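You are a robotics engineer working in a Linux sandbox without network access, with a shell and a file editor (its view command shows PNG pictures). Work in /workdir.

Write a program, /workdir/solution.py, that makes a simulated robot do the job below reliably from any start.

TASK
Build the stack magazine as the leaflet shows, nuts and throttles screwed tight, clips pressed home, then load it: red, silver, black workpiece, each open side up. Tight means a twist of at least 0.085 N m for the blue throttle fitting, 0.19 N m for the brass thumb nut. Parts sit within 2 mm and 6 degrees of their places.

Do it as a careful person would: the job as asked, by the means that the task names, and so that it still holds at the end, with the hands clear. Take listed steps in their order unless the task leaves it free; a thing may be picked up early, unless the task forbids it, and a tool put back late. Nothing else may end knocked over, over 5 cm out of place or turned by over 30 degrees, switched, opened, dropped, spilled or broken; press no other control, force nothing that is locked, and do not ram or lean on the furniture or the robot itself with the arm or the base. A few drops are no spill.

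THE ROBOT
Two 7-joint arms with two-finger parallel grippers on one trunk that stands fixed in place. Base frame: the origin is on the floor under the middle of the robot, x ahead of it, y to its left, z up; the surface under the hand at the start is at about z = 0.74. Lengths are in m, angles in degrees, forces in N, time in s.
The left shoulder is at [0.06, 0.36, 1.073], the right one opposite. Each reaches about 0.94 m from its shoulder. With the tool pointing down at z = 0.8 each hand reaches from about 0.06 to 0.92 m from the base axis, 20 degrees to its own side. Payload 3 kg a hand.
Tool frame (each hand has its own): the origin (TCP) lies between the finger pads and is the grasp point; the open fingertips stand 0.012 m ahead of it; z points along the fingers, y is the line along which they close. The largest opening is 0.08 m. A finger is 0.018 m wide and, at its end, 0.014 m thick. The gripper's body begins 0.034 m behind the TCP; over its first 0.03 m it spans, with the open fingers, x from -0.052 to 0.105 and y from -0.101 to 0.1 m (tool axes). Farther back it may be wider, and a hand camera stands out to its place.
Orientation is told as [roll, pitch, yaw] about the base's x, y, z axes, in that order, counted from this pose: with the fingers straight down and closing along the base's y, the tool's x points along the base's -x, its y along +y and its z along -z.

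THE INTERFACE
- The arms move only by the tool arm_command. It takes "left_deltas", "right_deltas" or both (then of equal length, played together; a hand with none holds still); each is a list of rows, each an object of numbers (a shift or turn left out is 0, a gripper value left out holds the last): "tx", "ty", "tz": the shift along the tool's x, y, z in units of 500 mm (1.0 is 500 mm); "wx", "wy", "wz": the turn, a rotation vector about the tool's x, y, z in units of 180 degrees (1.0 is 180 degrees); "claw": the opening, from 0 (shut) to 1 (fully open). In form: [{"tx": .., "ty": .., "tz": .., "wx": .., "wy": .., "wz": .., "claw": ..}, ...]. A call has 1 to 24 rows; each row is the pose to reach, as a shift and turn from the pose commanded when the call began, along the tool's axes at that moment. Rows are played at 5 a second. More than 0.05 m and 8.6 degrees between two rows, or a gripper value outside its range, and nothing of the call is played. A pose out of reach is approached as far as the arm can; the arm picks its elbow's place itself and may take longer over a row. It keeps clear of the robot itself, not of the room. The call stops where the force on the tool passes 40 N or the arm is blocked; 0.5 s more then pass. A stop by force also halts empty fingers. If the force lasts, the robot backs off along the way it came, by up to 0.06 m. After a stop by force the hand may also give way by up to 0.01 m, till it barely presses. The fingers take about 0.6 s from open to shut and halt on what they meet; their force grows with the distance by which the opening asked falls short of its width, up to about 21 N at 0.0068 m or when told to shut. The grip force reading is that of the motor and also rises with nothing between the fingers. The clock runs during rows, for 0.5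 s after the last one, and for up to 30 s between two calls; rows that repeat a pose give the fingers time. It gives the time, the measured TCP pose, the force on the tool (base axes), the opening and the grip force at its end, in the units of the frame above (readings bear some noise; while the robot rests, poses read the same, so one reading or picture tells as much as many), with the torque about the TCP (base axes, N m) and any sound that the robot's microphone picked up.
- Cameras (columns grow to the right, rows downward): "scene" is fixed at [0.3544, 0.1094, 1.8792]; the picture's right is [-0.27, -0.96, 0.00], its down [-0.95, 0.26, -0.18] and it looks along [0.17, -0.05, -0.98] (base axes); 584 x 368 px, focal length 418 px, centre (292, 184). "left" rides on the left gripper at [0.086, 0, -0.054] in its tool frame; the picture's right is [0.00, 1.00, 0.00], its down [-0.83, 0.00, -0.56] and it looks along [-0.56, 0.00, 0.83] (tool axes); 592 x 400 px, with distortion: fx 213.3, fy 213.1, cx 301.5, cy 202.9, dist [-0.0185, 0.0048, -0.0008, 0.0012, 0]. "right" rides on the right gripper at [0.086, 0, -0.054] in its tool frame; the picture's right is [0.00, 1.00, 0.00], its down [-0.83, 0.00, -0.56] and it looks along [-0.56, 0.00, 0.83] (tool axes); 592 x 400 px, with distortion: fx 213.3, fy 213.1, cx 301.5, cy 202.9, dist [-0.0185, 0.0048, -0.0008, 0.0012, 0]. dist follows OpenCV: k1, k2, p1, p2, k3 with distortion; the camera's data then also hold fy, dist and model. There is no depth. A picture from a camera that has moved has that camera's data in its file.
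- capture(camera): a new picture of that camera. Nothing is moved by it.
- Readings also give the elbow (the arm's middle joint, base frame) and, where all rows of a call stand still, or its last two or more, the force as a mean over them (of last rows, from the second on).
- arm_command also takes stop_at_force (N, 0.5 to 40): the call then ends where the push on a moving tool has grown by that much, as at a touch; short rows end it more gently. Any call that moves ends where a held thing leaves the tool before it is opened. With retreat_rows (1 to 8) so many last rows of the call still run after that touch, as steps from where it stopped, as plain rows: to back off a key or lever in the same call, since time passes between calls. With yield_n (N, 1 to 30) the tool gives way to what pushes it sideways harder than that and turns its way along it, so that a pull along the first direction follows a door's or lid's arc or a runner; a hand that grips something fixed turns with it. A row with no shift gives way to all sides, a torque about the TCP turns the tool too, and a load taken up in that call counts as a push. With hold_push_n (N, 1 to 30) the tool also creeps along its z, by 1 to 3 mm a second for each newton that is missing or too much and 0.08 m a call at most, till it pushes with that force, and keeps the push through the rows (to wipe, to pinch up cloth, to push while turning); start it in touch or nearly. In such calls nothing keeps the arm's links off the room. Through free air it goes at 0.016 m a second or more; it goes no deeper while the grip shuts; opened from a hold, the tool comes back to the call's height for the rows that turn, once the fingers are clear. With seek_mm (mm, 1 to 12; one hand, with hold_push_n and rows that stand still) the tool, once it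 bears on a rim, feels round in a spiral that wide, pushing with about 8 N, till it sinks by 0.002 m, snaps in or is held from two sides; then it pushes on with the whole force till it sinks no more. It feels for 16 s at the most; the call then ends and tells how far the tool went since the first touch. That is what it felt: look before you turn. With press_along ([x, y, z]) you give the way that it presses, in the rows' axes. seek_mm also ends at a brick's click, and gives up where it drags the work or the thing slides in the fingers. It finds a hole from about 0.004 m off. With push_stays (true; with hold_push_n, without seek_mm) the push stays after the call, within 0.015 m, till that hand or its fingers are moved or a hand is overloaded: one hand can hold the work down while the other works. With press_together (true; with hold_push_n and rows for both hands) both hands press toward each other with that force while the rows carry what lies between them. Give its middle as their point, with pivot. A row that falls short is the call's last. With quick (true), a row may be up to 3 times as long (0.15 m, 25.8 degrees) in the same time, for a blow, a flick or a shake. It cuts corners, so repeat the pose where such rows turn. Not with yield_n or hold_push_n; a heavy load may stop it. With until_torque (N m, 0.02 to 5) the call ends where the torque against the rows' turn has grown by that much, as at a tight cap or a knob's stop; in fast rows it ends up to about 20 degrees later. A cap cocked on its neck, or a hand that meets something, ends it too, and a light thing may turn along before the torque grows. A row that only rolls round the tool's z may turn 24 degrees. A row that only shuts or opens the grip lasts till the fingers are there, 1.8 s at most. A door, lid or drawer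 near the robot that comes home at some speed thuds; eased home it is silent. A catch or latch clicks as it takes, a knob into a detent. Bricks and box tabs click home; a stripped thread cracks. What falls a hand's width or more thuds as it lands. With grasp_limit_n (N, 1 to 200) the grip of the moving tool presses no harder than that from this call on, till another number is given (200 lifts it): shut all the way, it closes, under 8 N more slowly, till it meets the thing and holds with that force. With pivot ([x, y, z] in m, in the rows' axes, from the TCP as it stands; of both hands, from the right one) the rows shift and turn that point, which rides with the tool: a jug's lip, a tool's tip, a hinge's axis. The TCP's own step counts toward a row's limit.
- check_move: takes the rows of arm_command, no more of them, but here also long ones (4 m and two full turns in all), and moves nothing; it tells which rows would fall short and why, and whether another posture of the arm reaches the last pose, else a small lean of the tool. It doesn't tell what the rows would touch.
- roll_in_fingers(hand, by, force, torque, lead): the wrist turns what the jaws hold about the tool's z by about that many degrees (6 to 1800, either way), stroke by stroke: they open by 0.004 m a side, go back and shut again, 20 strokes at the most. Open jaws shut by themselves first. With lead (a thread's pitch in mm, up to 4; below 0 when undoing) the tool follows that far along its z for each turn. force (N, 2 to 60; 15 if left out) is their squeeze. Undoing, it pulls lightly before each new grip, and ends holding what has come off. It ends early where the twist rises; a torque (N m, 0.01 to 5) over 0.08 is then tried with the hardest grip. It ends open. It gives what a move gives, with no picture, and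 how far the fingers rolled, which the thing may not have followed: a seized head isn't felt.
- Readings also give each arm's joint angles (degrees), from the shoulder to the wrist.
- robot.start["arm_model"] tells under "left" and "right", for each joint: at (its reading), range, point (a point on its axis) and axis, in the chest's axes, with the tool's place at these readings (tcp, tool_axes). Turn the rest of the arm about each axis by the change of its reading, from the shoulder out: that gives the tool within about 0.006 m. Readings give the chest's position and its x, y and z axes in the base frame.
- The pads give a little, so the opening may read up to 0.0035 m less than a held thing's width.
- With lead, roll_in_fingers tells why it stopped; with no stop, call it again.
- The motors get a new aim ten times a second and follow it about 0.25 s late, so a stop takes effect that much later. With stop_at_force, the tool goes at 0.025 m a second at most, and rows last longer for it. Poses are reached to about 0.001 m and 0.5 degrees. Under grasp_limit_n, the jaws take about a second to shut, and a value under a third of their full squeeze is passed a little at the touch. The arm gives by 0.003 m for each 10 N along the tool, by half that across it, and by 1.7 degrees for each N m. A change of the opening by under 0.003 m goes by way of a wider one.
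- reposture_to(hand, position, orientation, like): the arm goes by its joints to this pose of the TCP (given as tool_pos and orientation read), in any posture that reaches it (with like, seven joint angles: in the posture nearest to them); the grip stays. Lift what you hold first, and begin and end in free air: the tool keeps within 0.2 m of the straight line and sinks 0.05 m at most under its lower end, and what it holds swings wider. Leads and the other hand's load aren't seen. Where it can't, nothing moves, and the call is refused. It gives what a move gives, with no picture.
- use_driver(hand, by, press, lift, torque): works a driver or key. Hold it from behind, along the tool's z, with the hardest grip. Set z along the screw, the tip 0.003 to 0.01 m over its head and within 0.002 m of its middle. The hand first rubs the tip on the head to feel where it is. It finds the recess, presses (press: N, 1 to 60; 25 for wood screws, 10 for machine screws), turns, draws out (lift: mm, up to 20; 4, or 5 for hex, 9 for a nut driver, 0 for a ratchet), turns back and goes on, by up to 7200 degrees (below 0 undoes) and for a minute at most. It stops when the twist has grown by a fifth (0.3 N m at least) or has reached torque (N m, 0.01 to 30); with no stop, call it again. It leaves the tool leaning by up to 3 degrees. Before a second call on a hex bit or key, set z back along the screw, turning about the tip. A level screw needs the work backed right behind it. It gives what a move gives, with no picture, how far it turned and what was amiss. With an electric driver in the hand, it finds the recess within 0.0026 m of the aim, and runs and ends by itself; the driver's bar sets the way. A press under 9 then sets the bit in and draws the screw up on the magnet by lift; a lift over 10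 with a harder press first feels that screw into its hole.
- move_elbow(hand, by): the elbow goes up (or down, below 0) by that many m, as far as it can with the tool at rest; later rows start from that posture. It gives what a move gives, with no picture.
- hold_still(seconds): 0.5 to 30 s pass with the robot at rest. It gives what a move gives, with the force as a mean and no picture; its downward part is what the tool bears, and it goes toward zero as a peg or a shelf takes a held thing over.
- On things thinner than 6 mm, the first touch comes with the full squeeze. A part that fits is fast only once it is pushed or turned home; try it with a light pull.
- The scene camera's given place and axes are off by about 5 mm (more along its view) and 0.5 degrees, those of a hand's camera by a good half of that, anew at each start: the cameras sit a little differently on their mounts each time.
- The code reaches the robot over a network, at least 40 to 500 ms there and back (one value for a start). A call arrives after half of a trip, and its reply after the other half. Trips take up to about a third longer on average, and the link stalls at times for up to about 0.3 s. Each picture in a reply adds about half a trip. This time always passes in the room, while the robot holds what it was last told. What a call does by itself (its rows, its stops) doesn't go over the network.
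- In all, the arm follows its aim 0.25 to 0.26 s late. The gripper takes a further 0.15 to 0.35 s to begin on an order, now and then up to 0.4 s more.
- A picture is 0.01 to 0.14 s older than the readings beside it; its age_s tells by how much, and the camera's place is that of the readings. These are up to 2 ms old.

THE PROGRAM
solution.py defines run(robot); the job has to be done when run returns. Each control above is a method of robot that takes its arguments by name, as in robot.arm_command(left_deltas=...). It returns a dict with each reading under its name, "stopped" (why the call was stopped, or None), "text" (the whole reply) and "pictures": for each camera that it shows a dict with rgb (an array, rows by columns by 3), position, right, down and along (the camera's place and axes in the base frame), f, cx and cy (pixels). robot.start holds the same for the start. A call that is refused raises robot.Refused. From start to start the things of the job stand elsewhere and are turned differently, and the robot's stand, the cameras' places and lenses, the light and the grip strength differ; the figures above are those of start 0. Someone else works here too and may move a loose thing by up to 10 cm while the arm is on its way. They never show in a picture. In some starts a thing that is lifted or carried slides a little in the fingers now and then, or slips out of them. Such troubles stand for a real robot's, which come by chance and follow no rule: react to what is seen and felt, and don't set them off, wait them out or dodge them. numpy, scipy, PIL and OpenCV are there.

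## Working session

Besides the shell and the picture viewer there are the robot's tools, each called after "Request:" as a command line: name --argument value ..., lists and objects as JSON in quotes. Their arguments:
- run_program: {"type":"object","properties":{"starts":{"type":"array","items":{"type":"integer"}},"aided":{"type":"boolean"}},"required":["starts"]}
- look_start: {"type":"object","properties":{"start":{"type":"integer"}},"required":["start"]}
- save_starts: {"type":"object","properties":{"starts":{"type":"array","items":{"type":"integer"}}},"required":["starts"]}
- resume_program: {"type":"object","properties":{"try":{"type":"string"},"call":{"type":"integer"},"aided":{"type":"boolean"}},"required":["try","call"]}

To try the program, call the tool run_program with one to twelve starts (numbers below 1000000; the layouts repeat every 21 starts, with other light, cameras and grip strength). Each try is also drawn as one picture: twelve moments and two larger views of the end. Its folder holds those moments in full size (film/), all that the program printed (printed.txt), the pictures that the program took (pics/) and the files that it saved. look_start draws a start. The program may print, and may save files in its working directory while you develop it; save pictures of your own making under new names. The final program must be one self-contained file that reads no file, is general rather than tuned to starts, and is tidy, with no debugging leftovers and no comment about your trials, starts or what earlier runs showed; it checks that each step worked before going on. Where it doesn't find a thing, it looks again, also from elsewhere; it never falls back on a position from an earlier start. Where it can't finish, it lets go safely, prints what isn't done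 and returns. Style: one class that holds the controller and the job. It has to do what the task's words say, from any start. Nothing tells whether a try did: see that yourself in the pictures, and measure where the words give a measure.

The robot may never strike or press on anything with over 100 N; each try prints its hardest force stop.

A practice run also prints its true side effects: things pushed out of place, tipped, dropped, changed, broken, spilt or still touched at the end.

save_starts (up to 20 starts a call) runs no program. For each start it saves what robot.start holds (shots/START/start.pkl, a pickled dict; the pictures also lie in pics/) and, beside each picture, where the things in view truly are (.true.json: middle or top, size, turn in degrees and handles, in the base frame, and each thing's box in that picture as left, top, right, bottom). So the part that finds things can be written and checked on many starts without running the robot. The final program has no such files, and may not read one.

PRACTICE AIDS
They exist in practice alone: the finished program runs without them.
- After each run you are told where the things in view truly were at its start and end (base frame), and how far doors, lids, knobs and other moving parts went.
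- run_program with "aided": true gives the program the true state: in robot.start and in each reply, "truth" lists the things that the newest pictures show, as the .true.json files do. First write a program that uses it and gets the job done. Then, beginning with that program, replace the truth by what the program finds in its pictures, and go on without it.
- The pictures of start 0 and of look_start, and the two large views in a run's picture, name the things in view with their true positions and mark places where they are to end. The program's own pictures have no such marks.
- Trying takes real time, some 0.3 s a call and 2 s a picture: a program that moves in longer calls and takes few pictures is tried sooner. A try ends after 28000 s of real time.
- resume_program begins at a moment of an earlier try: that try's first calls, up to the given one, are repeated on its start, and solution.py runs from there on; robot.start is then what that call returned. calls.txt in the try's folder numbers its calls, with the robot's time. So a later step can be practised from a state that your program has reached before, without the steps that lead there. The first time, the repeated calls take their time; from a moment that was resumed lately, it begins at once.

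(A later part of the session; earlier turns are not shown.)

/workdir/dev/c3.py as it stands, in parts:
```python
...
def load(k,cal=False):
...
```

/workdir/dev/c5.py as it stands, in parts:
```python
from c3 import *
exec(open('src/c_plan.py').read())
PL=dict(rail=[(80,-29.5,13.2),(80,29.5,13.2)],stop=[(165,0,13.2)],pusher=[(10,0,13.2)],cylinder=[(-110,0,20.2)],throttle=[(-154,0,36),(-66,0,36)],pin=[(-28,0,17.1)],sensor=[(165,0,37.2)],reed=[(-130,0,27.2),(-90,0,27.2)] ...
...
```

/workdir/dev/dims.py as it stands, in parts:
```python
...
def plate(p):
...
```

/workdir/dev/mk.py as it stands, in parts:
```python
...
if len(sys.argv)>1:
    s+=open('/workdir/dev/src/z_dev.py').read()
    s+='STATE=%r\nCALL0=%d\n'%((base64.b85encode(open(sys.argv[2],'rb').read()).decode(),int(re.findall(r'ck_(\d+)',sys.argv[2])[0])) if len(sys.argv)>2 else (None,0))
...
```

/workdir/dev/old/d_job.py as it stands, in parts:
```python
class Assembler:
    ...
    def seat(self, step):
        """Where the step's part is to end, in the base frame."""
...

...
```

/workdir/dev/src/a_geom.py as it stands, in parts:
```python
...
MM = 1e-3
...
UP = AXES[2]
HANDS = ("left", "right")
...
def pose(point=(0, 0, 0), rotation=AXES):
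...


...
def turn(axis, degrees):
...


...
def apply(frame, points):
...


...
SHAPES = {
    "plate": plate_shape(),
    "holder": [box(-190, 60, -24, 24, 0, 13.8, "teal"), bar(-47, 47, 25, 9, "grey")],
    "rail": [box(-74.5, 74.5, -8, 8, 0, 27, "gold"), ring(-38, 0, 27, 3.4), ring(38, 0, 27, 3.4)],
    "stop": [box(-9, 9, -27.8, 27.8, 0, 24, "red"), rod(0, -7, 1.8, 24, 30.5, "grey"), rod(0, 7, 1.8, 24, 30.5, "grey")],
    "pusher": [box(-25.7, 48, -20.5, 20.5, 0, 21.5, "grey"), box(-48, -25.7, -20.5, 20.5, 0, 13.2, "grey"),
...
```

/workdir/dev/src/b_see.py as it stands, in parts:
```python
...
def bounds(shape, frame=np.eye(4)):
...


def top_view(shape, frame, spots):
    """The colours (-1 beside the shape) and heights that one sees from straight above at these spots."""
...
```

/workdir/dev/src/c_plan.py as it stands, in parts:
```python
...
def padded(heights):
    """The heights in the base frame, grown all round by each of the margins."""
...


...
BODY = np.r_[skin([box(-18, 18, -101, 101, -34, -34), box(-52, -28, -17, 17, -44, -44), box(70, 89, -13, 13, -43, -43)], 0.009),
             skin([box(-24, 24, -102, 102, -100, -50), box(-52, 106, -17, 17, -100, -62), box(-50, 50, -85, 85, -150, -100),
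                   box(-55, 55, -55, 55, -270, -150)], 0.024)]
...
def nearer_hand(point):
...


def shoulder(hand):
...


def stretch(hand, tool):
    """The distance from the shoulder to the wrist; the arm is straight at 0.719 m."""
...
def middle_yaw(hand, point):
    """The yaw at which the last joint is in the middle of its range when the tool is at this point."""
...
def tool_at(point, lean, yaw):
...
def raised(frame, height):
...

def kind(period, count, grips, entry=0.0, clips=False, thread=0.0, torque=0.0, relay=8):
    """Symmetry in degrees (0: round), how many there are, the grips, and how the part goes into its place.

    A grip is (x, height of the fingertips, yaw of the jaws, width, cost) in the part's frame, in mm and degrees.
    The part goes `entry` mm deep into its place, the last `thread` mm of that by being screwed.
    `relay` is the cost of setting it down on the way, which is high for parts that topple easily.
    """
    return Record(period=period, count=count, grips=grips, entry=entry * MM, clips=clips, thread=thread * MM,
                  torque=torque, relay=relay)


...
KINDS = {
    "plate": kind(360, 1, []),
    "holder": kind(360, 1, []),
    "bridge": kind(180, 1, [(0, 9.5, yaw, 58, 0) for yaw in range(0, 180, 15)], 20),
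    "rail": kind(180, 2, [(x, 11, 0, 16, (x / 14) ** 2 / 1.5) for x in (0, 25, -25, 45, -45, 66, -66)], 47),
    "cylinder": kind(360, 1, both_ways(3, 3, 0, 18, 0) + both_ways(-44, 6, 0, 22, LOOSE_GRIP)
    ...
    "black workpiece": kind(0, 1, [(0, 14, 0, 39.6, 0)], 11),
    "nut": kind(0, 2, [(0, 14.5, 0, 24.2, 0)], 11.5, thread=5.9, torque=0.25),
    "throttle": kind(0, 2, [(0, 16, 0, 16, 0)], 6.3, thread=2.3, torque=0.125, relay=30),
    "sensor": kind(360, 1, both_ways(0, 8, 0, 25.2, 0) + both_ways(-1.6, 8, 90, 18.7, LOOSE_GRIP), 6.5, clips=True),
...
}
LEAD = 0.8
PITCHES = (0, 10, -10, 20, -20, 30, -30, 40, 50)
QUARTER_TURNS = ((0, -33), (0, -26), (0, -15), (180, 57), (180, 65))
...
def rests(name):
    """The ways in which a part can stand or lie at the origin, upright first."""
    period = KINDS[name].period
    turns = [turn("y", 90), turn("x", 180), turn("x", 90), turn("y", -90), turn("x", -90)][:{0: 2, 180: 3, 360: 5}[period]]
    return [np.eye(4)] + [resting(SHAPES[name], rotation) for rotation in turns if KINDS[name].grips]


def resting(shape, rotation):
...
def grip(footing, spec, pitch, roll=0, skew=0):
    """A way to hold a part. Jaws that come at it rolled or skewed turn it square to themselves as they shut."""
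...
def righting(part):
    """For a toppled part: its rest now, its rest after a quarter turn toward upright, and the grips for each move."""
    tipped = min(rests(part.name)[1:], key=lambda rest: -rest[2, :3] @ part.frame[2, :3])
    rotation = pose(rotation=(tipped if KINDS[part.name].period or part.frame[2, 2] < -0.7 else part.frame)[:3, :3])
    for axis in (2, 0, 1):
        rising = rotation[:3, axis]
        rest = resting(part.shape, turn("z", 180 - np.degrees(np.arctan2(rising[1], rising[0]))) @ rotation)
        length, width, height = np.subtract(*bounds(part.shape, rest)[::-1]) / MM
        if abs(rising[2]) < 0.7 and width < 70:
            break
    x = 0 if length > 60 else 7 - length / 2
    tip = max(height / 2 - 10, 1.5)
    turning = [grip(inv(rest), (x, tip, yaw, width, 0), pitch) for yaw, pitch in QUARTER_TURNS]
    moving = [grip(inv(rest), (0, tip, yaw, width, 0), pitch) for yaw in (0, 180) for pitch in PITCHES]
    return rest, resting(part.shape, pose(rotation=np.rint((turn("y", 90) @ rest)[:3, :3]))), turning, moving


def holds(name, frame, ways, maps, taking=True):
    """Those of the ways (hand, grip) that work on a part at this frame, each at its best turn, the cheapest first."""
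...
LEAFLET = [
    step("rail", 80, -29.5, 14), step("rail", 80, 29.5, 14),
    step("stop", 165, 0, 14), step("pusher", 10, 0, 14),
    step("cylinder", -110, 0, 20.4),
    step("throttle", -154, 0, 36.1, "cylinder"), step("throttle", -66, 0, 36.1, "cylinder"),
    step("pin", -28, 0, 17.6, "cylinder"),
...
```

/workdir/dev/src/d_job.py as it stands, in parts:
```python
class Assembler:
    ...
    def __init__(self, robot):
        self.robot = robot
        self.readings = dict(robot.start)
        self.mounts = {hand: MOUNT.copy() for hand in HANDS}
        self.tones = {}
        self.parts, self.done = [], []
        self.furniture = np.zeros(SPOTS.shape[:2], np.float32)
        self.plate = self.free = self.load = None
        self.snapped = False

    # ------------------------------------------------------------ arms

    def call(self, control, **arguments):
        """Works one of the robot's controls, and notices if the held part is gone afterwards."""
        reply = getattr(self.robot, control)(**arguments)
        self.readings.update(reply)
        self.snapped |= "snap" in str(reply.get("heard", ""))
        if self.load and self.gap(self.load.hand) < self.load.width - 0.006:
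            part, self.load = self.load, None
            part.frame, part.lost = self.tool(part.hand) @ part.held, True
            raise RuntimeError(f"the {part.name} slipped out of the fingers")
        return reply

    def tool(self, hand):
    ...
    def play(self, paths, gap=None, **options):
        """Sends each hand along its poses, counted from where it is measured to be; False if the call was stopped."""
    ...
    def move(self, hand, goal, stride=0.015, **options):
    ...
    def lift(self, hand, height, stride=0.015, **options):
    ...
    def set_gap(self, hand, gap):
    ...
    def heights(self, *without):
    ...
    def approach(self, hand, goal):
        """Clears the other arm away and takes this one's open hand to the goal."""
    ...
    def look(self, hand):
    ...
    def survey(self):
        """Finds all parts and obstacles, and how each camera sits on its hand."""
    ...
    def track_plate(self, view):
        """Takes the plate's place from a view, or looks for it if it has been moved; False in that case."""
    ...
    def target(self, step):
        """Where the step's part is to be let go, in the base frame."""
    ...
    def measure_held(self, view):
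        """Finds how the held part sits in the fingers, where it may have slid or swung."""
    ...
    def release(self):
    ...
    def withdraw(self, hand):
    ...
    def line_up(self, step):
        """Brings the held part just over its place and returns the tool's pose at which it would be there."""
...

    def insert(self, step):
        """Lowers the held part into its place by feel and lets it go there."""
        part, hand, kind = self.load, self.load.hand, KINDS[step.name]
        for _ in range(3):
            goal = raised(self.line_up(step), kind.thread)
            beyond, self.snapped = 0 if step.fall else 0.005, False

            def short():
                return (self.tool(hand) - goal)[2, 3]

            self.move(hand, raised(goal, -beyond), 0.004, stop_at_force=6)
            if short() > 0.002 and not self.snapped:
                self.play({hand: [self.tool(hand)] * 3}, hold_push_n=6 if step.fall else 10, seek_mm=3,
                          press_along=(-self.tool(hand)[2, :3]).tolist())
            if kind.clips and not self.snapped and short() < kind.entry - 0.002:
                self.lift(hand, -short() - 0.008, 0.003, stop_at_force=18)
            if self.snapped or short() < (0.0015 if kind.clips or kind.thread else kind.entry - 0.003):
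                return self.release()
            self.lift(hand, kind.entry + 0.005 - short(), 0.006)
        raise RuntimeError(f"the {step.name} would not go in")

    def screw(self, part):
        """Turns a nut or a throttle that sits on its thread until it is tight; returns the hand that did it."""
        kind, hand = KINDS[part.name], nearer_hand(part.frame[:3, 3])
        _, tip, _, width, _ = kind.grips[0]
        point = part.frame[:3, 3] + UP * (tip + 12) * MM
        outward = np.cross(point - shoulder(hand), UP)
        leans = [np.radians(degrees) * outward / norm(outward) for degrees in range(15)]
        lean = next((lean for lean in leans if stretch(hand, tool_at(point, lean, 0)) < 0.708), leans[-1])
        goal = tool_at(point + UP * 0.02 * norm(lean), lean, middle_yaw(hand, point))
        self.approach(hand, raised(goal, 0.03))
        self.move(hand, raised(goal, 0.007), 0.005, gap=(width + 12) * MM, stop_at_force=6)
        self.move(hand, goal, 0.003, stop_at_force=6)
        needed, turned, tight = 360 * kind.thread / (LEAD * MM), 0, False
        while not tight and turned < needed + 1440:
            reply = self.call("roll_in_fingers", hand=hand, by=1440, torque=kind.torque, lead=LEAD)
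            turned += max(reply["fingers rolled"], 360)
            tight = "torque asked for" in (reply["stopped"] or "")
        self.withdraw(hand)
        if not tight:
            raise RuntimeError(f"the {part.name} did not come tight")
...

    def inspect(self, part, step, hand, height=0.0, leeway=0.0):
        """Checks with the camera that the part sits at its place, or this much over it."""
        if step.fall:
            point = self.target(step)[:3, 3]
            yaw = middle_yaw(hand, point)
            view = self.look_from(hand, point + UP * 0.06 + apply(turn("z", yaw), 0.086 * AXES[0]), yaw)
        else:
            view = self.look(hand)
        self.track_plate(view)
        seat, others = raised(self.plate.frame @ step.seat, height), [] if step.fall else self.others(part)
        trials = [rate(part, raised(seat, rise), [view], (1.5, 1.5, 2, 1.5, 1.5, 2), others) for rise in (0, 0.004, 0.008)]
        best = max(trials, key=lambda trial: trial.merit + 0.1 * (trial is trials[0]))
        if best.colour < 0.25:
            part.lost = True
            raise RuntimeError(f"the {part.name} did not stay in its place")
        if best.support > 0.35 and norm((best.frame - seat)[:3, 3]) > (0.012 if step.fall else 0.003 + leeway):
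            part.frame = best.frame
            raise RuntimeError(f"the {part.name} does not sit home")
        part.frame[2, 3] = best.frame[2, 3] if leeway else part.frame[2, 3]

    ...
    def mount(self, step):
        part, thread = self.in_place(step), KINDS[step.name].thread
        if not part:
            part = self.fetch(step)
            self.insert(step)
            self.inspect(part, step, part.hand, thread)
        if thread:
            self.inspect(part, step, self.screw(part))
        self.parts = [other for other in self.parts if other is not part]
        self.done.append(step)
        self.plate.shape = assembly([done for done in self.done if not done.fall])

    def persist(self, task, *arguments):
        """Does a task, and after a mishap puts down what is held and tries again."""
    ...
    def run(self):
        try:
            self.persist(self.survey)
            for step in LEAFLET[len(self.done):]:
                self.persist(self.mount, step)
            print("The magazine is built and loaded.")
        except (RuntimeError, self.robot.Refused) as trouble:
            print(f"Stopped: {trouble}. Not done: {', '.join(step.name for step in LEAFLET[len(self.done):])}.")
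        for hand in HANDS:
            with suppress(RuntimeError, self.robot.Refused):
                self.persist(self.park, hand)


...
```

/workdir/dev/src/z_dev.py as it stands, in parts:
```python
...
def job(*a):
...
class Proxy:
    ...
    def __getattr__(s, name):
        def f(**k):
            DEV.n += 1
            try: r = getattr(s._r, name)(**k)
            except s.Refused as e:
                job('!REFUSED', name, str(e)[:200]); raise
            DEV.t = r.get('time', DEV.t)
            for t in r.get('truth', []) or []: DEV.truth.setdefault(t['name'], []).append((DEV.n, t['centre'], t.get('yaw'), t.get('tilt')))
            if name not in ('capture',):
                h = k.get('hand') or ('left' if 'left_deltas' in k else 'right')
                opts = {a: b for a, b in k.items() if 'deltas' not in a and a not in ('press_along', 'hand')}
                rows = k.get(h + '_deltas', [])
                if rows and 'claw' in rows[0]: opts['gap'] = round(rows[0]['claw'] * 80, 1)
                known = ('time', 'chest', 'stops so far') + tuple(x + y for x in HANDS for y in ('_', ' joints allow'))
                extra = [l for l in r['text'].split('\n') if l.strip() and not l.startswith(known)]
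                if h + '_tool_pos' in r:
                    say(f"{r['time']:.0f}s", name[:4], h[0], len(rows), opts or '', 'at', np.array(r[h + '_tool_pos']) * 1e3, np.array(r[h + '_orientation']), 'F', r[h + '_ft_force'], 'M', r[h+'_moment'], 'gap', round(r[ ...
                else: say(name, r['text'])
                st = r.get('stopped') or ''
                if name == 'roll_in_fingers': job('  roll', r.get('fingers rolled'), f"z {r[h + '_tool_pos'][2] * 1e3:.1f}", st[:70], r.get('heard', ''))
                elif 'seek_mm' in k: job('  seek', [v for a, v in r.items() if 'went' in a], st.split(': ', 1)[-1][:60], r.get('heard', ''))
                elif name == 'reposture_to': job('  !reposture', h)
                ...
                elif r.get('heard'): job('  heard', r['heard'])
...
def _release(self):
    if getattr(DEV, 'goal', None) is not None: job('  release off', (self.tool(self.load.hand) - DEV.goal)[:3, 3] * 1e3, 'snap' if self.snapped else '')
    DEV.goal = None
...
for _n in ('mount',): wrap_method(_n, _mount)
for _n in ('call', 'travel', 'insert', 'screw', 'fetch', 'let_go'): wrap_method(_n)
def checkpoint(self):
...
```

```bash
cd /workdir/dev; python - <<'EOF'
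s=open('src/d_job.py').read()
s=s.replace('''        self.snapped = False

    # ---''','''        self.clips_home = 0

    # ---''',1)
s=s.replace('''        self.snapped |= "snap" in str(reply.get("heard", ""))
''','''        sounds = str(reply.get("heard", ""))
        self.clips_home += sounds.count("snap") - sounds.count("pop")
''')
s=s.replace('''"""Works one of the robot's controls, and notices if the held part is gone afterwards."""''','''"""Works one of the robot's controls; counts the clips that snap in or pop out, and notices a lost load."""''')
a=s.index('    def insert(self, step):'); b=s.index('    def inspect(')
s=s[:a]+'''    def insert(self, step):
        """Lowers the held part into its place by feel and lets it go there."""
        hand, kind = self.load.hand, KINDS[step.name]

        def short():
            return (self.tool(hand) - goal)[2, 3]

        def snapped():
            return kind.clips and self.clips_home > clips_before

        for _ in range(3):
            goal, clips_before = raised(self.line_up(step), kind.thread), self.clips_home
            self.move(hand, raised(goal, 0 if step.fall else -0.005), 0.003, stop_at_force=5)
            for _ in range(2):
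                if short() > 0.002 and not snapped():
                    self.play({hand: [self.tool(hand)] * 3}, hold_push_n=6 if step.fall else 10, seek_mm=3,
                              press_along=(-self.tool(hand)[2, :3]).tolist())
            if kind.clips and not snapped() and short() < kind.entry - 0.002:
                self.lift(hand, -short() - 0.008, 0.003, stop_at_force=18)
            if snapped() or short() < (0.002 if kind.clips or kind.thread else kind.entry - 0.003):
                if step.name == "pusher" and short() < 0.002:
                    self.centre(step)
                return self.release()
            self.lift(hand, kind.entry + 0.005 - short(), 0.006)
        raise RuntimeError(f"the {step.name} would not go in")

    def centre(self, step):
        """Shifts a held part that has play in its place to the middle of it."""
        part, hand = self.load, self.load.hand
        self.lift(hand, 0.005, 0.003)
        view = self.look(hand)
        self.measure_held(view)
        self.track_plate(view)
        goal = self.target(step) @ inv(part.held)
        self.move(hand, raised(goal, 0.002), 0.002, stop_at_force=5)
        self.move(hand, raised(goal, -0.003), 0.002, stop_at_force=4)

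    def secure_clips(self):
        """If a clip has popped, presses the clipped parts down with shut fingers until it has snapped home again."""
        clipped = [step for step in self.done if KINDS[step.name].clips]
        for step in clipped:
            if self.clips_home >= len(clipped):
                break
            frame = self.plate.frame @ step.seat
            top = top_view(SHAPES[step.name], np.eye(4), np.zeros((1, 1, 2)))[1].item() / MM
            pushes = [grip(np.eye(4), (0, top + 4, yaw, 0, 0), pitch) for yaw, pitch in product((0, 90, 180, 270), PITCHES)]
            for hold in holds(step.name, frame, product(HANDS, pushes), padded(self.heights()))[:1]:
                goal = frame @ hold.spin @ hold.grip.pose
                self.approach(hold.hand, raised(goal, 0.04))
                self.move(hold.hand, raised(goal, 0.008), 0.008, gap=0, stop_at_force=6)
                self.move(hold.hand, raised(goal, -0.01), 0.002, stop_at_force=12)
                self.withdraw(hold.hand)
        self.clips_home = len(clipped)

    def screw(self, part, step):
        """Turns a nut or a throttle on its thread until the twist has twice reached its torque; returns the hand."""
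        kind, hand = KINDS[part.name], nearer_hand(part.frame[:3, 3])
        point = np.r_[part.frame[:2, 3], self.target(step)[2, 3] + kind.turn_at]
        outward = np.cross(point - shoulder(hand), UP)
        leans = [np.radians(degrees) * outward / norm(outward) for degrees in range(15)]
        lean = next((lean for lean in leans if stretch(hand, tool_at(point, lean, 0)) < 0.708), leans[-1])
        point[2] += 0.02 * norm(lean)
        stops, at_work = 0, False
        for _ in range(int(kind.thread / (2 * LEAD * MM)) + 6):
            if not at_work:
                self.secure_clips()
                goal = tool_at(point, lean, middle_yaw(hand, point))
                self.approach(hand, raised(goal, 0.03))
                self.move(hand, raised(goal, 0.007), 0.005, gap=(kind.grips[0][3] + 12) * MM, stop_at_force=6)
                self.move(hand, goal, 0.003, stop_at_force=6)
            for _ in range(2):
                if abs(self.tool(hand)[2, 3] - point[2]) > 0.0006:
                    self.lift(hand, point[2] - self.tool(hand)[2, 3], 0.002, stop_at_force=6)
            clips_before = self.clips_home
            reply = self.call("roll_in_fingers", hand=hand, by=720, torque=kind.torque, lead=LEAD)
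            stops = stops + 1 if "torque asked for" in (reply["stopped"] or "") else 0
            point[:2], at_work = self.tool(hand)[:2, 3], stops < 2 and self.clips_home >= clips_before
            if not at_work:
                self.set_gap(hand, (kind.grips[0][3] + 12) * MM)
                self.withdraw(hand)
            if stops == 2:
                return hand
        self.set_gap(hand, (kind.grips[0][3] + 12) * MM)
        self.withdraw(hand)
        raise RuntimeError(f"the {part.name} did not come tight")

'''+s[b:]
s=s.replace('self.inspect(part, step, self.screw(part))','self.inspect(part, step, self.screw(part, step))')
s=s.replace('''                self.persist(self.mount, step)
''','''                self.persist(self.mount, step)
                self.persist(self.secure_clips)
''')
open('src/d_job.py','w').write(s)
s=open('src/c_plan.py').read()
s=s.replace('thread=0.0, torque=0.0, relay=8):','thread=0.0, torque=0.0, turn_at=0.0, relay=8):')
s=s.replace('''the last `thread` mm of that by being screwed.
''','''the last `thread` mm of that by being screwed, with the TCP
    `turn_at` mm over its seat.
''')
s=s.replace('torque=torque, relay=relay)','torque=torque, turn_at=turn_at * MM, relay=relay)')
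s=s.replace('thread=5.9, torque=0.25)','thread=5.9, torque=0.24, turn_at=26.7)').replace('torque=0.125, relay=30)','torque=0.115, turn_at=23.5, relay=30)')
s=s.replace('''    period = KINDS[name].period
    turns = [turn("y", 90), turn("x", 180), turn("x", 90), turn("y", -90), turn("x", -90)][:{0: 2, 180: 3, 360: 5}[period]]
''','''    turns = [turn("y", 90), turn("x", 90), turn("y", -90), turn("x", -90)][:{0: 1, 180: 2, 360: 4}[KINDS[name].period]]
    turns += [turn("x", 180)] * (name not in REVERSIBLE)
''')
s=s.replace('''LEAD = 0.8
''','''REVERSIBLE = ("rail", "tube")
LEAD = 0.8
''')
s=s.replace('''    moving = [grip(inv(rest), (0, tip, yaw, width, 0), pitch) for yaw in (0, 180) for pitch in PITCHES]
    return rest, resting(part.shape, pose(rotation=np.rint((turn("y", 90) @ rest)[:3, :3]))), turning, moving
''','''    moving = [grip(inv(rest), (0, max(tip, height - 30), yaw, width, 0), pitch) for yaw, pitch in product((0, 180), PITCHES)]
    turned = resting(part.shape, pose(rotation=np.rint((turn("y", 90) @ rest)[:3, :3])))
    return rest, turned, *([g for g in grips if spares_body(part.shape, g)] for grips in (turning, moving))


def spares_body(shape, way):
    """Whether a part that is held in this way keeps clear of the hand's body."""
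    low, high = bounds(shape)
    points = apply(way.pose, BODY)
    return not np.any(np.all((points > low - 0.002) & (points < high + 0.002), 1))
''')
open('src/c_plan.py','w').write(s)
s=open('src/z_dev.py').read()
s=s.replace(""", 'snap' if self.snapped else '')""",")")
s=s.replace("""'fetch', 'let_go')""","""'fetch', 'let_go', 'secure_clips')""")
s=s.replace("""r.get('fingers rolled'), f"z {r[h + '_tool_pos'][2] * 1e3:.1f}", st[:70]""","""r.get('fingers rolled'), r.get('strokes'), np.array(r[h + '_tool_pos']) * 1e3, st[:70]""")
open('src/z_dev.py','w').write(s)
EOF
cat > e4.py <<'EOF'
def body(A):
    A.survey()
    for i in (4,5,6,0,1,11,12,13):
        st=LEAFLET[i]
        A.persist(A.mount,st); A.persist(A.secure_clips)
        if i in (6,13):
            k=KINDS[st.name]; t=k.torque
            hand=nearer_hand(A.target(st)[:3,3])
            T=A.tool(hand); g=raised(T,A.target(st)[2,3]+k.turn_at-T[2,3])
            A.move(hand,raised(g,.007),.005,gap=(k.grips[0][3]+12)*MM,stop_at_force=6); A.move(hand,g,.003,stop_at_force=6)
            for f in (1.4,2,3):
                job('  try',t*f)
                r=A.call('roll_in_fingers',hand=hand,by=300,torque=t*f,lead=.8)
                job('  yaws',[(q['name'][:8],q['yaw']) for q in r.get('truth',[]) if 'thrott' in q['name'] or 'nut' in q['name']])
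                if 'asked' not in (r['stopped'] or ''): break
            A.set_gap(hand,.04); A.withdraw(hand); A.secure_clips()
EOF
python mk.py e4.py
```

```text
(no output)
```

Request:
run_program --starts '[0,13,3,10,4]' --aided true

```text
start 0: the program ran to its end; ended at 1013 s after 250 calls; force stops 0; side effects: none; picture: runs/018_start0/film.png
truly, at the start (base frame, m): feeder base plate middle [0.7, 0.075, 0.771], turned -90.0 degrees; gold guide rail middle [0.74, 0.362, 0.753], turned -90.0 degrees; gold guide rail middle [0.886, 0.417, 0.753], turned 89.0 degrees; white pusher middle [0.678, 0.366, 0.751], turned -77.0 degrees; orange link pin middle [0.505, 0.301, 0.756], turned -92.0 degrees; red end stop middle [0.839, 0.37, 0.756], turned -179.0 degrees; blue tube bridge middle [0.843, -0.229, 0.75], turned 39.0 degrees; clear magazine tube middle [0.595, -0.113, 0.775], turned 138.0 degrees; red workpiece middle [0.526, -0.235, 0.752], turned 150.0 degrees; silver workpiece middle [0.713, -0.173, 0.752], turned 11.0 degrees; black workpiece middle [0.603, -0.253, 0.752], turned -51.0 degrees; push cylinder middle [0.555, 0.32, 0.751], turned -97.0 degrees; blue throttle fitting middle [0.789, -0.08, 0.757], turned 171.0 degrees; blue throttle fitting middle [0.623, 0.08, 0.757], turned 8.0 degrees; black reed switch middle [0.543, 0.022, 0.772], turned -91.0 degrees; black reed switch middle [0.542, -0.024, 0.772], turned -91.0 degrees
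truly, at the end (base frame, m): feeder base plate middle [0.695, 0.075, 0.771], turned -91.0 degrees; gold guide rail middle [0.664, -0.004, 0.767], turned -91.0 degrees; gold guide rail middle [0.722, -0.005, 0.767], turned 89.0 degrees; white pusher middle [0.678, 0.366, 0.751], turned -77.0 degrees; red end stop middle [0.839, 0.37, 0.756], turned -179.0 degrees; blue tube bridge middle [0.694, -0.004, 0.791], turned 89.0 degrees; clear magazine tube middle [0.595, -0.113, 0.775], turned 138.0 degrees; red workpiece middle [0.526, -0.235, 0.752], turned 150.0 degrees; silver workpiece middle [0.713, -0.173, 0.752], turned 11.0 degrees; black workpiece middle [0.603, -0.253, 0.752], turned -51.0 degrees; push cylinder middle [0.697, 0.168, 0.771], turned -91.0 degrees; blue throttle fitting middle [0.697, 0.141, 0.793], turned -160.0 degrees; blue throttle fitting middle [0.699, 0.229, 0.793], turned -48.0 degrees; black reed switch middle [0.543, 0.022, 0.772], turned -91.0 degrees; black reed switch middle [0.542, -0.024, 0.772], turned -91.0 degrees; green light sensor middle [0.606, 0.382, 0.752], turned 14.0 degrees
, in new
    try: r = old(self, *a, **k)
             ~~~^^^^^^^^^^^^^^^
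  File "solution.py", line 1302, in fetch
    plan = self.next_move(step)
  File "solution.py", line 1542, in new
    try: r = old(self, *a, **k)
             ~~~^^^^^^^^^^^^^^^
  File "solution.py", line 1209, in next_move
    raise RuntimeError(f"no hand can get at the {step.name}")
RuntimeError: no hand can get at the nut

start 13: the program ran to its end; ended at 1024 s after 466 calls; force stops 0; side effects: none; picture: runs/018_start13/film.png
truly, at the start (base frame, m): feeder base plate middle [0.723, 0.045, 0.771], turned -85.0 degrees; gold guide rail middle [0.687, 0.361, 0.753], turned 178.0 degrees; gold guide rail middle [0.885, 0.379, 0.753], turned 16.0 degrees; white pusher middle [0.49, 0.383, 0.751], turned 50.0 degrees; orange link pin middle [0.479, 0.206, 0.756], turned 74.0 degrees; red end stop middle [0.524, 0.275, 0.756], turned 38.0 degrees; blue tube bridge middle [0.76, -0.244, 0.75], turned 41.0 degrees; clear magazine tube middle [0.463, -0.303, 0.775], turned 81.0 degrees; red workpiece middle [0.575, -0.172, 0.752], turned 1.0 degrees; silver workpiece middle [0.534, -0.301, 0.752], turned 9.0 degrees; black workpiece middle [0.478, -0.051, 0.752], turned 55.0 degrees; push cylinder middle [0.716, 0.314, 0.751], turned 174.0 degrees; blue throttle fitting middle [0.604, 0.163, 0.757], turned 134.0 degrees; blue throttle fitting middle [0.468, 0.083, 0.757], turned -156.0 degrees; black reed switch middle [0.545, -0.017, 0.772], turned -90.0 degrees; black reed switch middle [0.545, -0.063, 0.772], turned -90.0 degrees
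truly, at the end (base frame, m): feeder base plate middle [0.721, 0.045, 0.771], turned -85.0 degrees; gold guide rail middle [0.7, -0.037, 0.767], turned 96.0 degrees; gold guide rail middle [0.62, 0.108, 0.815], turned 90.0 degrees; orange link pin middle [0.479, 0.206, 0.756], turned 74.0 degrees; red end stop middle [0.524, 0.275, 0.756], turned 38.0 degrees; blue tube bridge middle [0.76, -0.244, 0.75], turned 41.0 degrees; clear magazine tube middle [0.463, -0.303, 0.775], turned 81.0 degrees; red workpiece middle [0.575, -0.172, 0.752], turned 1.0 degrees; silver workpiece middle [0.534, -0.301, 0.752], turned 9.0 degrees; black workpiece middle [0.478, -0.051, 0.752], turned 55.0 degrees; push cylinder middle [0.712, 0.137, 0.771], turned -85.0 degrees; blue throttle fitting middle [0.715, 0.111, 0.793], turned 175.0 degrees; blue throttle fitting middle [0.707, 0.199, 0.793], turned -125.0 degrees; black reed switch middle [0.545, -0.017, 0.772], turned -90.0 degrees; black reed switch middle [0.545, -0.063, 0.772], turned -90.0 degrees; green light sensor middle [0.547, 0.194, 0.752], turned -98.0 degrees
 in new
    try: r = old(self, *a, **k)
             ~~~^^^^^^^^^^^^^^^
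  File "solution.py", line 1302, in fetch
    plan = self.next_move(step)
  File "solution.py", line 1542, in new
    try: r = old(self, *a, **k)
             ~~~^^^^^^^^^^^^^^^
  File "solution.py", line 1209, in next_move
    raise RuntimeError(f"no hand can get at the {step.name}")
RuntimeError: no hand can get at the rail

start 3: the program ran to its end; ended at 2509 s after 410 calls; force stops 0; side effects: sf nut1 on the floor; picture: runs/018_start3/film.png
truly, at the start (base frame, m): feeder base plate middle [0.788, -0.019, 0.771], turned -83.0 degrees; gold guide rail middle [0.671, 0.371, 0.753], turned -2.0 degrees; gold guide rail middle [0.89, 0.321, 0.753], turned -2.0 degrees; white pusher middle [0.631, 0.245, 0.751], turned -72.0 degrees; orange link pin middle [0.681, -0.019, 0.756], turned 48.0 degrees; red end stop middle [0.669, 0.137, 0.756], turned -139.0 degrees; blue tube bridge middle [0.778, -0.316, 0.75], turned 11.0 degrees; clear magazine tube middle [0.657, -0.243, 0.775], turned -51.0 degrees; red workpiece middle [0.933, -0.393, 0.752], turned 115.0 degrees; silver workpiece middle [0.655, -0.359, 0.752], turned 72.0 degrees; black workpiece middle [0.573, -0.299, 0.752], turned -56.0 degrees; push cylinder middle [0.526, 0.094, 0.751], turned -83.0 degrees; blue throttle fitting middle [0.682, 0.041, 0.757], turned 132.0 degrees; blue throttle fitting middle [0.688, 0.08, 0.757], turned -83.0 degrees; black reed switch middle [0.595, -0.067, 0.772], turned -90.0 degrees; black reed switch middle [0.595, -0.113, 0.772], turned -90.0 degrees
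truly, at the end (base frame, m): feeder base plate middle [0.771, -0.025, 0.771], turned -88.0 degrees; gold guide rail middle [0.744, -0.106, 0.767], turned -88.0 degrees; gold guide rail middle [0.803, -0.104, 0.767], turned -88.0 degrees; white pusher middle [0.631, 0.245, 0.751], turned -72.0 degrees; orange link pin middle [0.681, -0.019, 0.756], turned 48.0 degrees; red end stop middle [0.669, 0.137, 0.756], turned -139.0 degrees; blue tube bridge middle [0.773, -0.105, 0.791], turned -88.0 degrees; clear magazine tube middle [0.657, -0.243, 0.775], turned -51.0 degrees; red workpiece middle [0.933, -0.393, 0.752], turned 115.0 degrees; silver workpiece middle [0.655, -0.359, 0.752], turned 72.0 degrees; black workpiece middle [0.573, -0.299, 0.752], turned -56.0 degrees; push cylinder middle [0.768, 0.068, 0.771], turned -88.0 degrees; blue throttle fitting middle [0.766, 0.129, 0.793], turned 140.0 degrees; blue throttle fitting middle [0.769, 0.041, 0.793], turned -36.0 degrees; black reed switch middle [0.595, -0.067, 0.772], turned -90.0 degrees; black reed switch middle [0.595, -0.113, 0.772], turned -90.0 degrees
^^^
  File "solution.py", line 1467, in mount
    self.inspect(part, step, self.screw(part, step))
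                             ~~~~~~~~~~^^^^^^^^^^^^
  File "solution.py", line 1542, in new
    try: r = old(self, *a, **k)
             ~~~^^^^^^^^^^^^^^^
  File "solution.py", line 1425, in screw
    raise RuntimeError(f"the {part.name} did not come tight")
RuntimeError: the nut did not come tight

start 10: the program ran to its end; ended at 4974 s after 481 calls; force stops 1, the hardest at 40 N; side effects: none; picture: runs/018_start10/film.png
truly, at the start (base frame, m): feeder base plate middle [0.588, 0.037, 0.771], turned 93.0 degrees; gold guide rail middle [0.59, 0.341, 0.753], turned -100.0 degrees; gold guide rail middle [0.76, 0.372, 0.753], turned -115.0 degrees; white pusher middle [0.46, 0.417, 0.751], turned -164.0 degrees; orange link pin middle [0.388, -0.349, 0.756], turned -26.0 degrees; red end stop middle [0.479, 0.203, 0.756], turned 93.0 degrees; blue tube bridge middle [0.63, -0.249, 0.75], turned -89.0 degrees; clear magazine tube middle [0.526, -0.245, 0.775], turned 66.0 degrees; red workpiece middle [0.714, -0.301, 0.752], turned -77.0 degrees; silver workpiece middle [0.421, -0.182, 0.752], turned 40.0 degrees; black workpiece middle [0.379, -0.279, 0.752], turned 168.0 degrees; push cylinder middle [0.394, 0.283, 0.751], turned -75.0 degrees; blue throttle fitting middle [0.473, 0.058, 0.757], turned 166.0 degrees; blue throttle fitting middle [0.686, 0.301, 0.757], turned 179.0 degrees; black reed switch middle [0.408, -0.024, 0.772], turned -88.0 degrees; black reed switch middle [0.41, -0.07, 0.772], turned -88.0 degrees
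truly, at the end (base frame, m): feeder base plate middle [0.571, 0.054, 0.771], turned 95.0 degrees; gold guide rail middle [0.594, 0.136, 0.767], turned -85.0 degrees; gold guide rail middle [0.535, 0.132, 0.767], turned -85.0 degrees; white pusher middle [0.46, 0.417, 0.751], turned -164.0 degrees; orange link pin middle [0.388, -0.349, 0.756], turned -26.0 degrees; red end stop middle [0.479, 0.203, 0.756], turned 93.0 degrees; blue tube bridge middle [0.564, 0.134, 0.791], turned -85.0 degrees; clear magazine tube middle [0.526, -0.245, 0.775], turned 66.0 degrees; red workpiece middle [0.714, -0.301, 0.752], turned -77.0 degrees; silver workpiece middle [0.421, -0.182, 0.752], turned 40.0 degrees; black workpiece middle [0.379, -0.279, 0.752], turned 168.0 degrees; push cylinder middle [0.579, -0.038, 0.771], turned 95.0 degrees; blue throttle fitting middle [0.585, -0.099, 0.793], turned 162.0 degrees; blue throttle fitting middle [0.577, -0.011, 0.793], turned 124.0 degrees; black reed switch middle [0.408, -0.024, 0.772], turned -88.0 degrees; black reed switch middle [0.41, -0.07, 0.772], turned -88.0 degrees
truly, parts that move: left hand button slides from 0 (shut) to 4 (open) mm: -0 at the start, -0 to -0 on the way, -0 at the end

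start 4: the program ran to its end; ended at 2324 s after 366 calls; force stops 0; side effects: none; picture: runs/018_start4/film.png
truly, at the start (base frame, m): feeder base plate middle [0.768, -0.006, 0.771], turned -90.0 degrees; gold guide rail middle [0.893, 0.284, 0.753], turned -86.0 degrees; gold guide rail middle [0.785, 0.292, 0.753], turned -76.0 degrees; white pusher middle [0.647, 0.169, 0.751], turned 175.0 degrees; orange link pin middle [0.682, -0.166, 0.756], turned 129.0 degrees; red end stop middle [0.684, 0.041, 0.756], turned 17.0 degrees; blue tube bridge middle [0.896, -0.379, 0.75], turned 24.0 degrees; clear magazine tube middle [0.711, -0.259, 0.775], turned -173.0 degrees; red workpiece middle [0.608, -0.238, 0.752], turned 97.0 degrees; silver workpiece middle [0.77, -0.351, 0.752], turned -39.0 degrees; black workpiece middle [0.669, -0.371, 0.752], turned 173.0 degrees; push cylinder middle [0.523, 0.113, 0.751], turned -86.0 degrees; blue throttle fitting middle [0.607, 0.226, 0.757], turned -113.0 degrees; blue throttle fitting middle [0.641, 0.109, 0.757], turned -4.0 degrees; black reed switch middle [0.589, -0.072, 0.772], turned -90.0 degrees; black reed switch middle [0.589, -0.118, 0.772], turned -90.0 degrees
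truly, at the end (base frame, m): feeder base plate middle [0.754, -0.011, 0.771], turned -94.0 degrees; gold guide rail middle [0.778, -0.093, 0.767], turned -94.0 degrees; gold guide rail middle [0.72, -0.088, 0.767], turned -94.0 degrees; white pusher middle [0.647, 0.169, 0.751], turned 175.0 degrees; orange link pin middle [0.682, -0.166, 0.756], turned 129.0 degrees; red end stop middle [0.684, 0.041, 0.756], turned 17.0 degrees; blue tube bridge middle [0.749, -0.091, 0.791], turned 86.0 degrees; clear magazine tube middle [0.711, -0.259, 0.775], turned -173.0 degrees; red workpiece middle [0.608, -0.238, 0.752], turned 97.0 degrees; silver workpiece middle [0.77, -0.351, 0.752], turned -39.0 degrees; black workpiece middle [0.669, -0.371, 0.752], turned 173.0 degrees; push cylinder middle [0.761, 0.081, 0.771], turned -94.0 degrees; blue throttle fitting middle [0.765, 0.143, 0.793], turned -117.0 degrees; blue throttle fitting middle [0.759, 0.055, 0.793], turned 53.0 degrees; black reed switch middle [0.589, -0.072, 0.772], turned -90.0 degrees; black reed switch middle [0.589, -0.118, 0.772], turned -90.0 degrees
```

```bash
cd /workdir; cat > dev/j.sh <<'EOF'
#!/bin/bash
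# j.sh RUN PATTERN [from to width]: compact job log
awk -v a=${3:-0} -v b=${4:-99999} '/^\[/{n=substr($1,2)+0} n>=a && n<=b' /workdir/runs/$1/job.txt | grep -E "$2" | sed -E 's/ +/ /g; s/\[ /[/g; s/the twist at the wrist rose to the torque asked for/TIGHT/; s/it turns too hard, or the strokes slip, at about/SLIP/; s/it sank and bears again.*comm/sank/; s/; the commanded pose.*//; s/stopped in row/row/; s/0\.00/.00/g; s/ $//' | cut -c1-${5:-150}
EOF
chmod +x dev/j.sh; for k in 0 4; do echo "--- $k"; dev/j.sh 018_start$k '!|==|roll|heard|try|yaws|inspect (nut|thr)' | head -62 | tr '\n' ';' ; echo; done
```

```text
--- 0
[32] == 0 cylinder t=54;[50] == 1 throttle t=117;[66] inspect throttle s0.68 c0.75 d [-0. 0.1 -0.3 -0. -0. -0. ];[70] roll 720.0 5 [700.1 229.3 798. ];[72] roll 354.0 5 [700.3 228.9 799. ] TIGHT;[74] roll 2.0 2 [699.8 230.2 800. ] TIGHT;[78] inspect throttle s0.71 c0.79 d [-0.1 -0. -0.5 0.1 -0. -0. ];[78] == 2 throttle t=254;[95] inspect throttle s0.72 c0.87 d [0.2 -0.4 0. 0.1 0.1 0. ];[101] roll 720.0 6 [699.5 141.5 798.4];[103] roll 313.0 4 [700.3 141.5 798.7] TIGHT;[105] roll 2.0 2 [698.9 141.9 799.5] TIGHT;[109] inspect throttle s0.70 c0.81 d [-0.3 0.1 -0.4 -0. 0.2 -0. ];[111] try 0.161;[112] roll 300.0 3 [699.4 141.9 800.3];[112] yaws [('blue thr', -159.0), ('blue thr', -47.0)];[115] == 3 rail t=441;[132] == 4 rail t=490;[166] == 5 bridge t=567;[182] == 6 nut t=595;[200] inspect nut s0.88 c0.85 d [-0.2 0.1 0.6 0. -0.2 -0. ];[205] roll 720.0 6 [666.2 33.7 813.9];[207] roll 720.0 6 [666.3 33.8 815.3];[208] roll 720.0 6 [667.3 33.7 814.4];[210] roll 720.0 6 [665.3 34.1 817.6];[213] roll 710.0 7 [665. 33.6 818.4] TIGHT;[215] roll 78.0 3 [664.5 33.9 816.4] TIGHT;[219] inspect nut s0.85 c0.83 d [-0. -0.1 0.2 -0.1 0.2 -0. ];[219] == 7 nut t=948;[230] !stop row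 8 (right hand): the held thing left the tool;[230] !! call the nut slipped out of the fingers;[230] == 7 nut t=975;[236] !located nut [605.6 3.9 740. ] 0 ['[605.6 3.9 740. ] 0 m1.14 s0.88 c0.86', '[608.9 1.1 766.6] 90 tilt 161 m0.96 s0.31 c0.84', '[617.2 4.2 755.7];[244] !! call the nut slipped out of the fingers;[244] == 7 nut t=1004;[250] !located nut [630. 47.3 761.1] -118 tilt 178 ['[630. 47.3 761.1] -118 tilt 178 m0.94 s0.71 c0.83', '[630.1 47.2 740. ] 0 m0.90 s0.45 c0.75', '[6;[250] !! next_move no hand can get at the nut;[250] == 7 nut t=1013;[250] !! next_move no hand can get at the nut;[250] == 7 nut t=1013;[250] !! next_move no hand can get at the nut;[250] == 7 nut t=1013;[250] !! next_move no hand can get at the nut;[250] !!!CRASH Traceback (most recent call last):; try: body(A); try: r = old(self, *a, **k); try: r = old(self, *a, **k); try: r = old(self, *a, **k);
--- 4
[32] == 0 cylinder t=54;[45] heard snap;[49] == 1 throttle t=115;[65] inspect throttle s0.73 c0.71 d [-0.3 0.2 -0.1 0.4 0.3 0. ];[69] roll 720.0 6 [768.1 148.4 798.6];[71] roll 344.0 5 [767.8 148.9 798.7] TIGHT;[73] roll 2.0 2 [768.1 148.7 799.7] TIGHT;[77] inspect throttle s0.73 c0.79 d [-0.2 -0. -0.5 0.2 0. 0. ];[77] == 2 throttle t=248;[93] inspect throttle s0.68 c0.80 d [-0.1 0.2 0.2 0.4 0.5 0. ];[99] roll 720.0 6 [767.5 61.1 796.2];[101] roll 344.0 5 [767.5 60.8 798.6] TIGHT;[103] roll 2.0 2 [767.5 60.4 799.5] TIGHT;[107] inspect throttle s0.73 c0.81 d [-0.2 0.1 -0.5 0.3 0.1 -0. ];[109] try 0.161;[110] roll 300.0 5 [766.1 59.4 800.2];[110] yaws [('blue thr', -113.0), ('blue thr', 57.0)];[113] == 3 rail t=424;[130] == 4 rail t=468;[162] == 5 bridge t=532;[169] !! call the bridge slipped out of the fingers;[169] == 5 bridge t=546;[175] !located bridge [893.8 -377.2 740. ] 24 ['[893.8 -377.2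 740. ] 24 m1.12 s0.63 c0.93', '[894.2 -377.3 747.4] -54 tilt 179 m0.74 s0.71 c0.83', '[9;[192] == 6 nut t=585;[209] inspect nut s0.91 c0.74 d [-0.5 -0.3 0.5 0.1 -0.2 0. ];[214] roll 720.0 6 [735.6 -48.1 813.2];[216] roll 720.0 6 [735.5 -47.6 814.7];[218] roll 720.0 6 [736.2 -49. 814.2];[220] roll 406.0 5 [734.8 -48.2 816.5] TIGHT;[222] roll 720.0 6 [733.5 -48.9 816.5];[224] roll 165.0 5 [733.4 -48.5 816.5] TIGHT;[226] roll 720.0 5 [732.2 -49. 816.3];[227] roll 720.0 7 [731.3 -47.5 816.3];[228] roll 720.0 5 [730.4 -49. 816.7];[231] !! screw the nut did not come tight;[231] == 6 nut t=1099;[235] inspect nut s0.82 c0.77 d [0.2 -3. -2. 0.6 0. -0. ];[241] roll 428.0 7 [730.9 -49.1 816.2] TIGHT;[242] roll 720.0 5 [729.8 -49. 816.4];[245] roll 720.0 5 [728.5 -49.4 816.4];[248] roll 720.0 5 [726.9 -49.3 817. ];[250] roll 720.0 5 [726.1 -49.7 816.4];[253] roll 720.0 6 [725.1 -49.4 814.5];[255] roll 157.0 5 [724.3 -49.4 816.4] TIGHT;[257] roll 720.0 5 [724.3 -49.4 816.4];[259] roll 720.0 6 [723.4 -49.6 816.7];[262] !! screw the nut did not come tight;[262] == 6 nut t=1613;[271] !located plate [755.5 -9.9 740. ] -93 ['[755.5 -9.9 740. ] -93 m0.61 s0.55 c0.89', '[933.1 -27.2 740. ] -79 m0.40 s0.11 c0.29', '[839.6 -55. 740;[271] !plate plate s0.55 c0.89 d [-1.5 -0. 0. 0. 0. 0.5];[271] inspect nut s0.79 c0.76 d [0.3 -0.7 -1.9 0. 0.3 -0. ];[277] roll 0.0 0 [733.1 -49.5 822.2] the jaws are shut, and hold nothing;[280] roll 0.0 0 [733.2 -49.5 822.2] the jaws are shut, and hold nothing;[283] roll 0.0 0 [733.2 -49.5 822.2] the jaws are shut, and hold nothing;[286] roll 0.0 0 [733.3 -49.4 822.2] the jaws are shut, and hold nothing;[289] roll 0.0 0 [733.3 -49.4 822.2] the jaws are shut, and hold nothing;[292] roll 0.0 0 [733.4 -49.3 822.2] the jaws are shut, and hold nothing;[295] roll 0.0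 0 [733.4 -49.3 822.2] the jaws are shut, and hold nothing;[298] roll 0.0 0 [733.4 -49.3 822.2] the jaws are shut, and hold nothing;[301] roll 0.0 0 [732.8 -50.6 822. ] the jaws are shut, and hold nothing;[304] !! screw the nut did not come tight;[304] == 6 nut t=1685;
```

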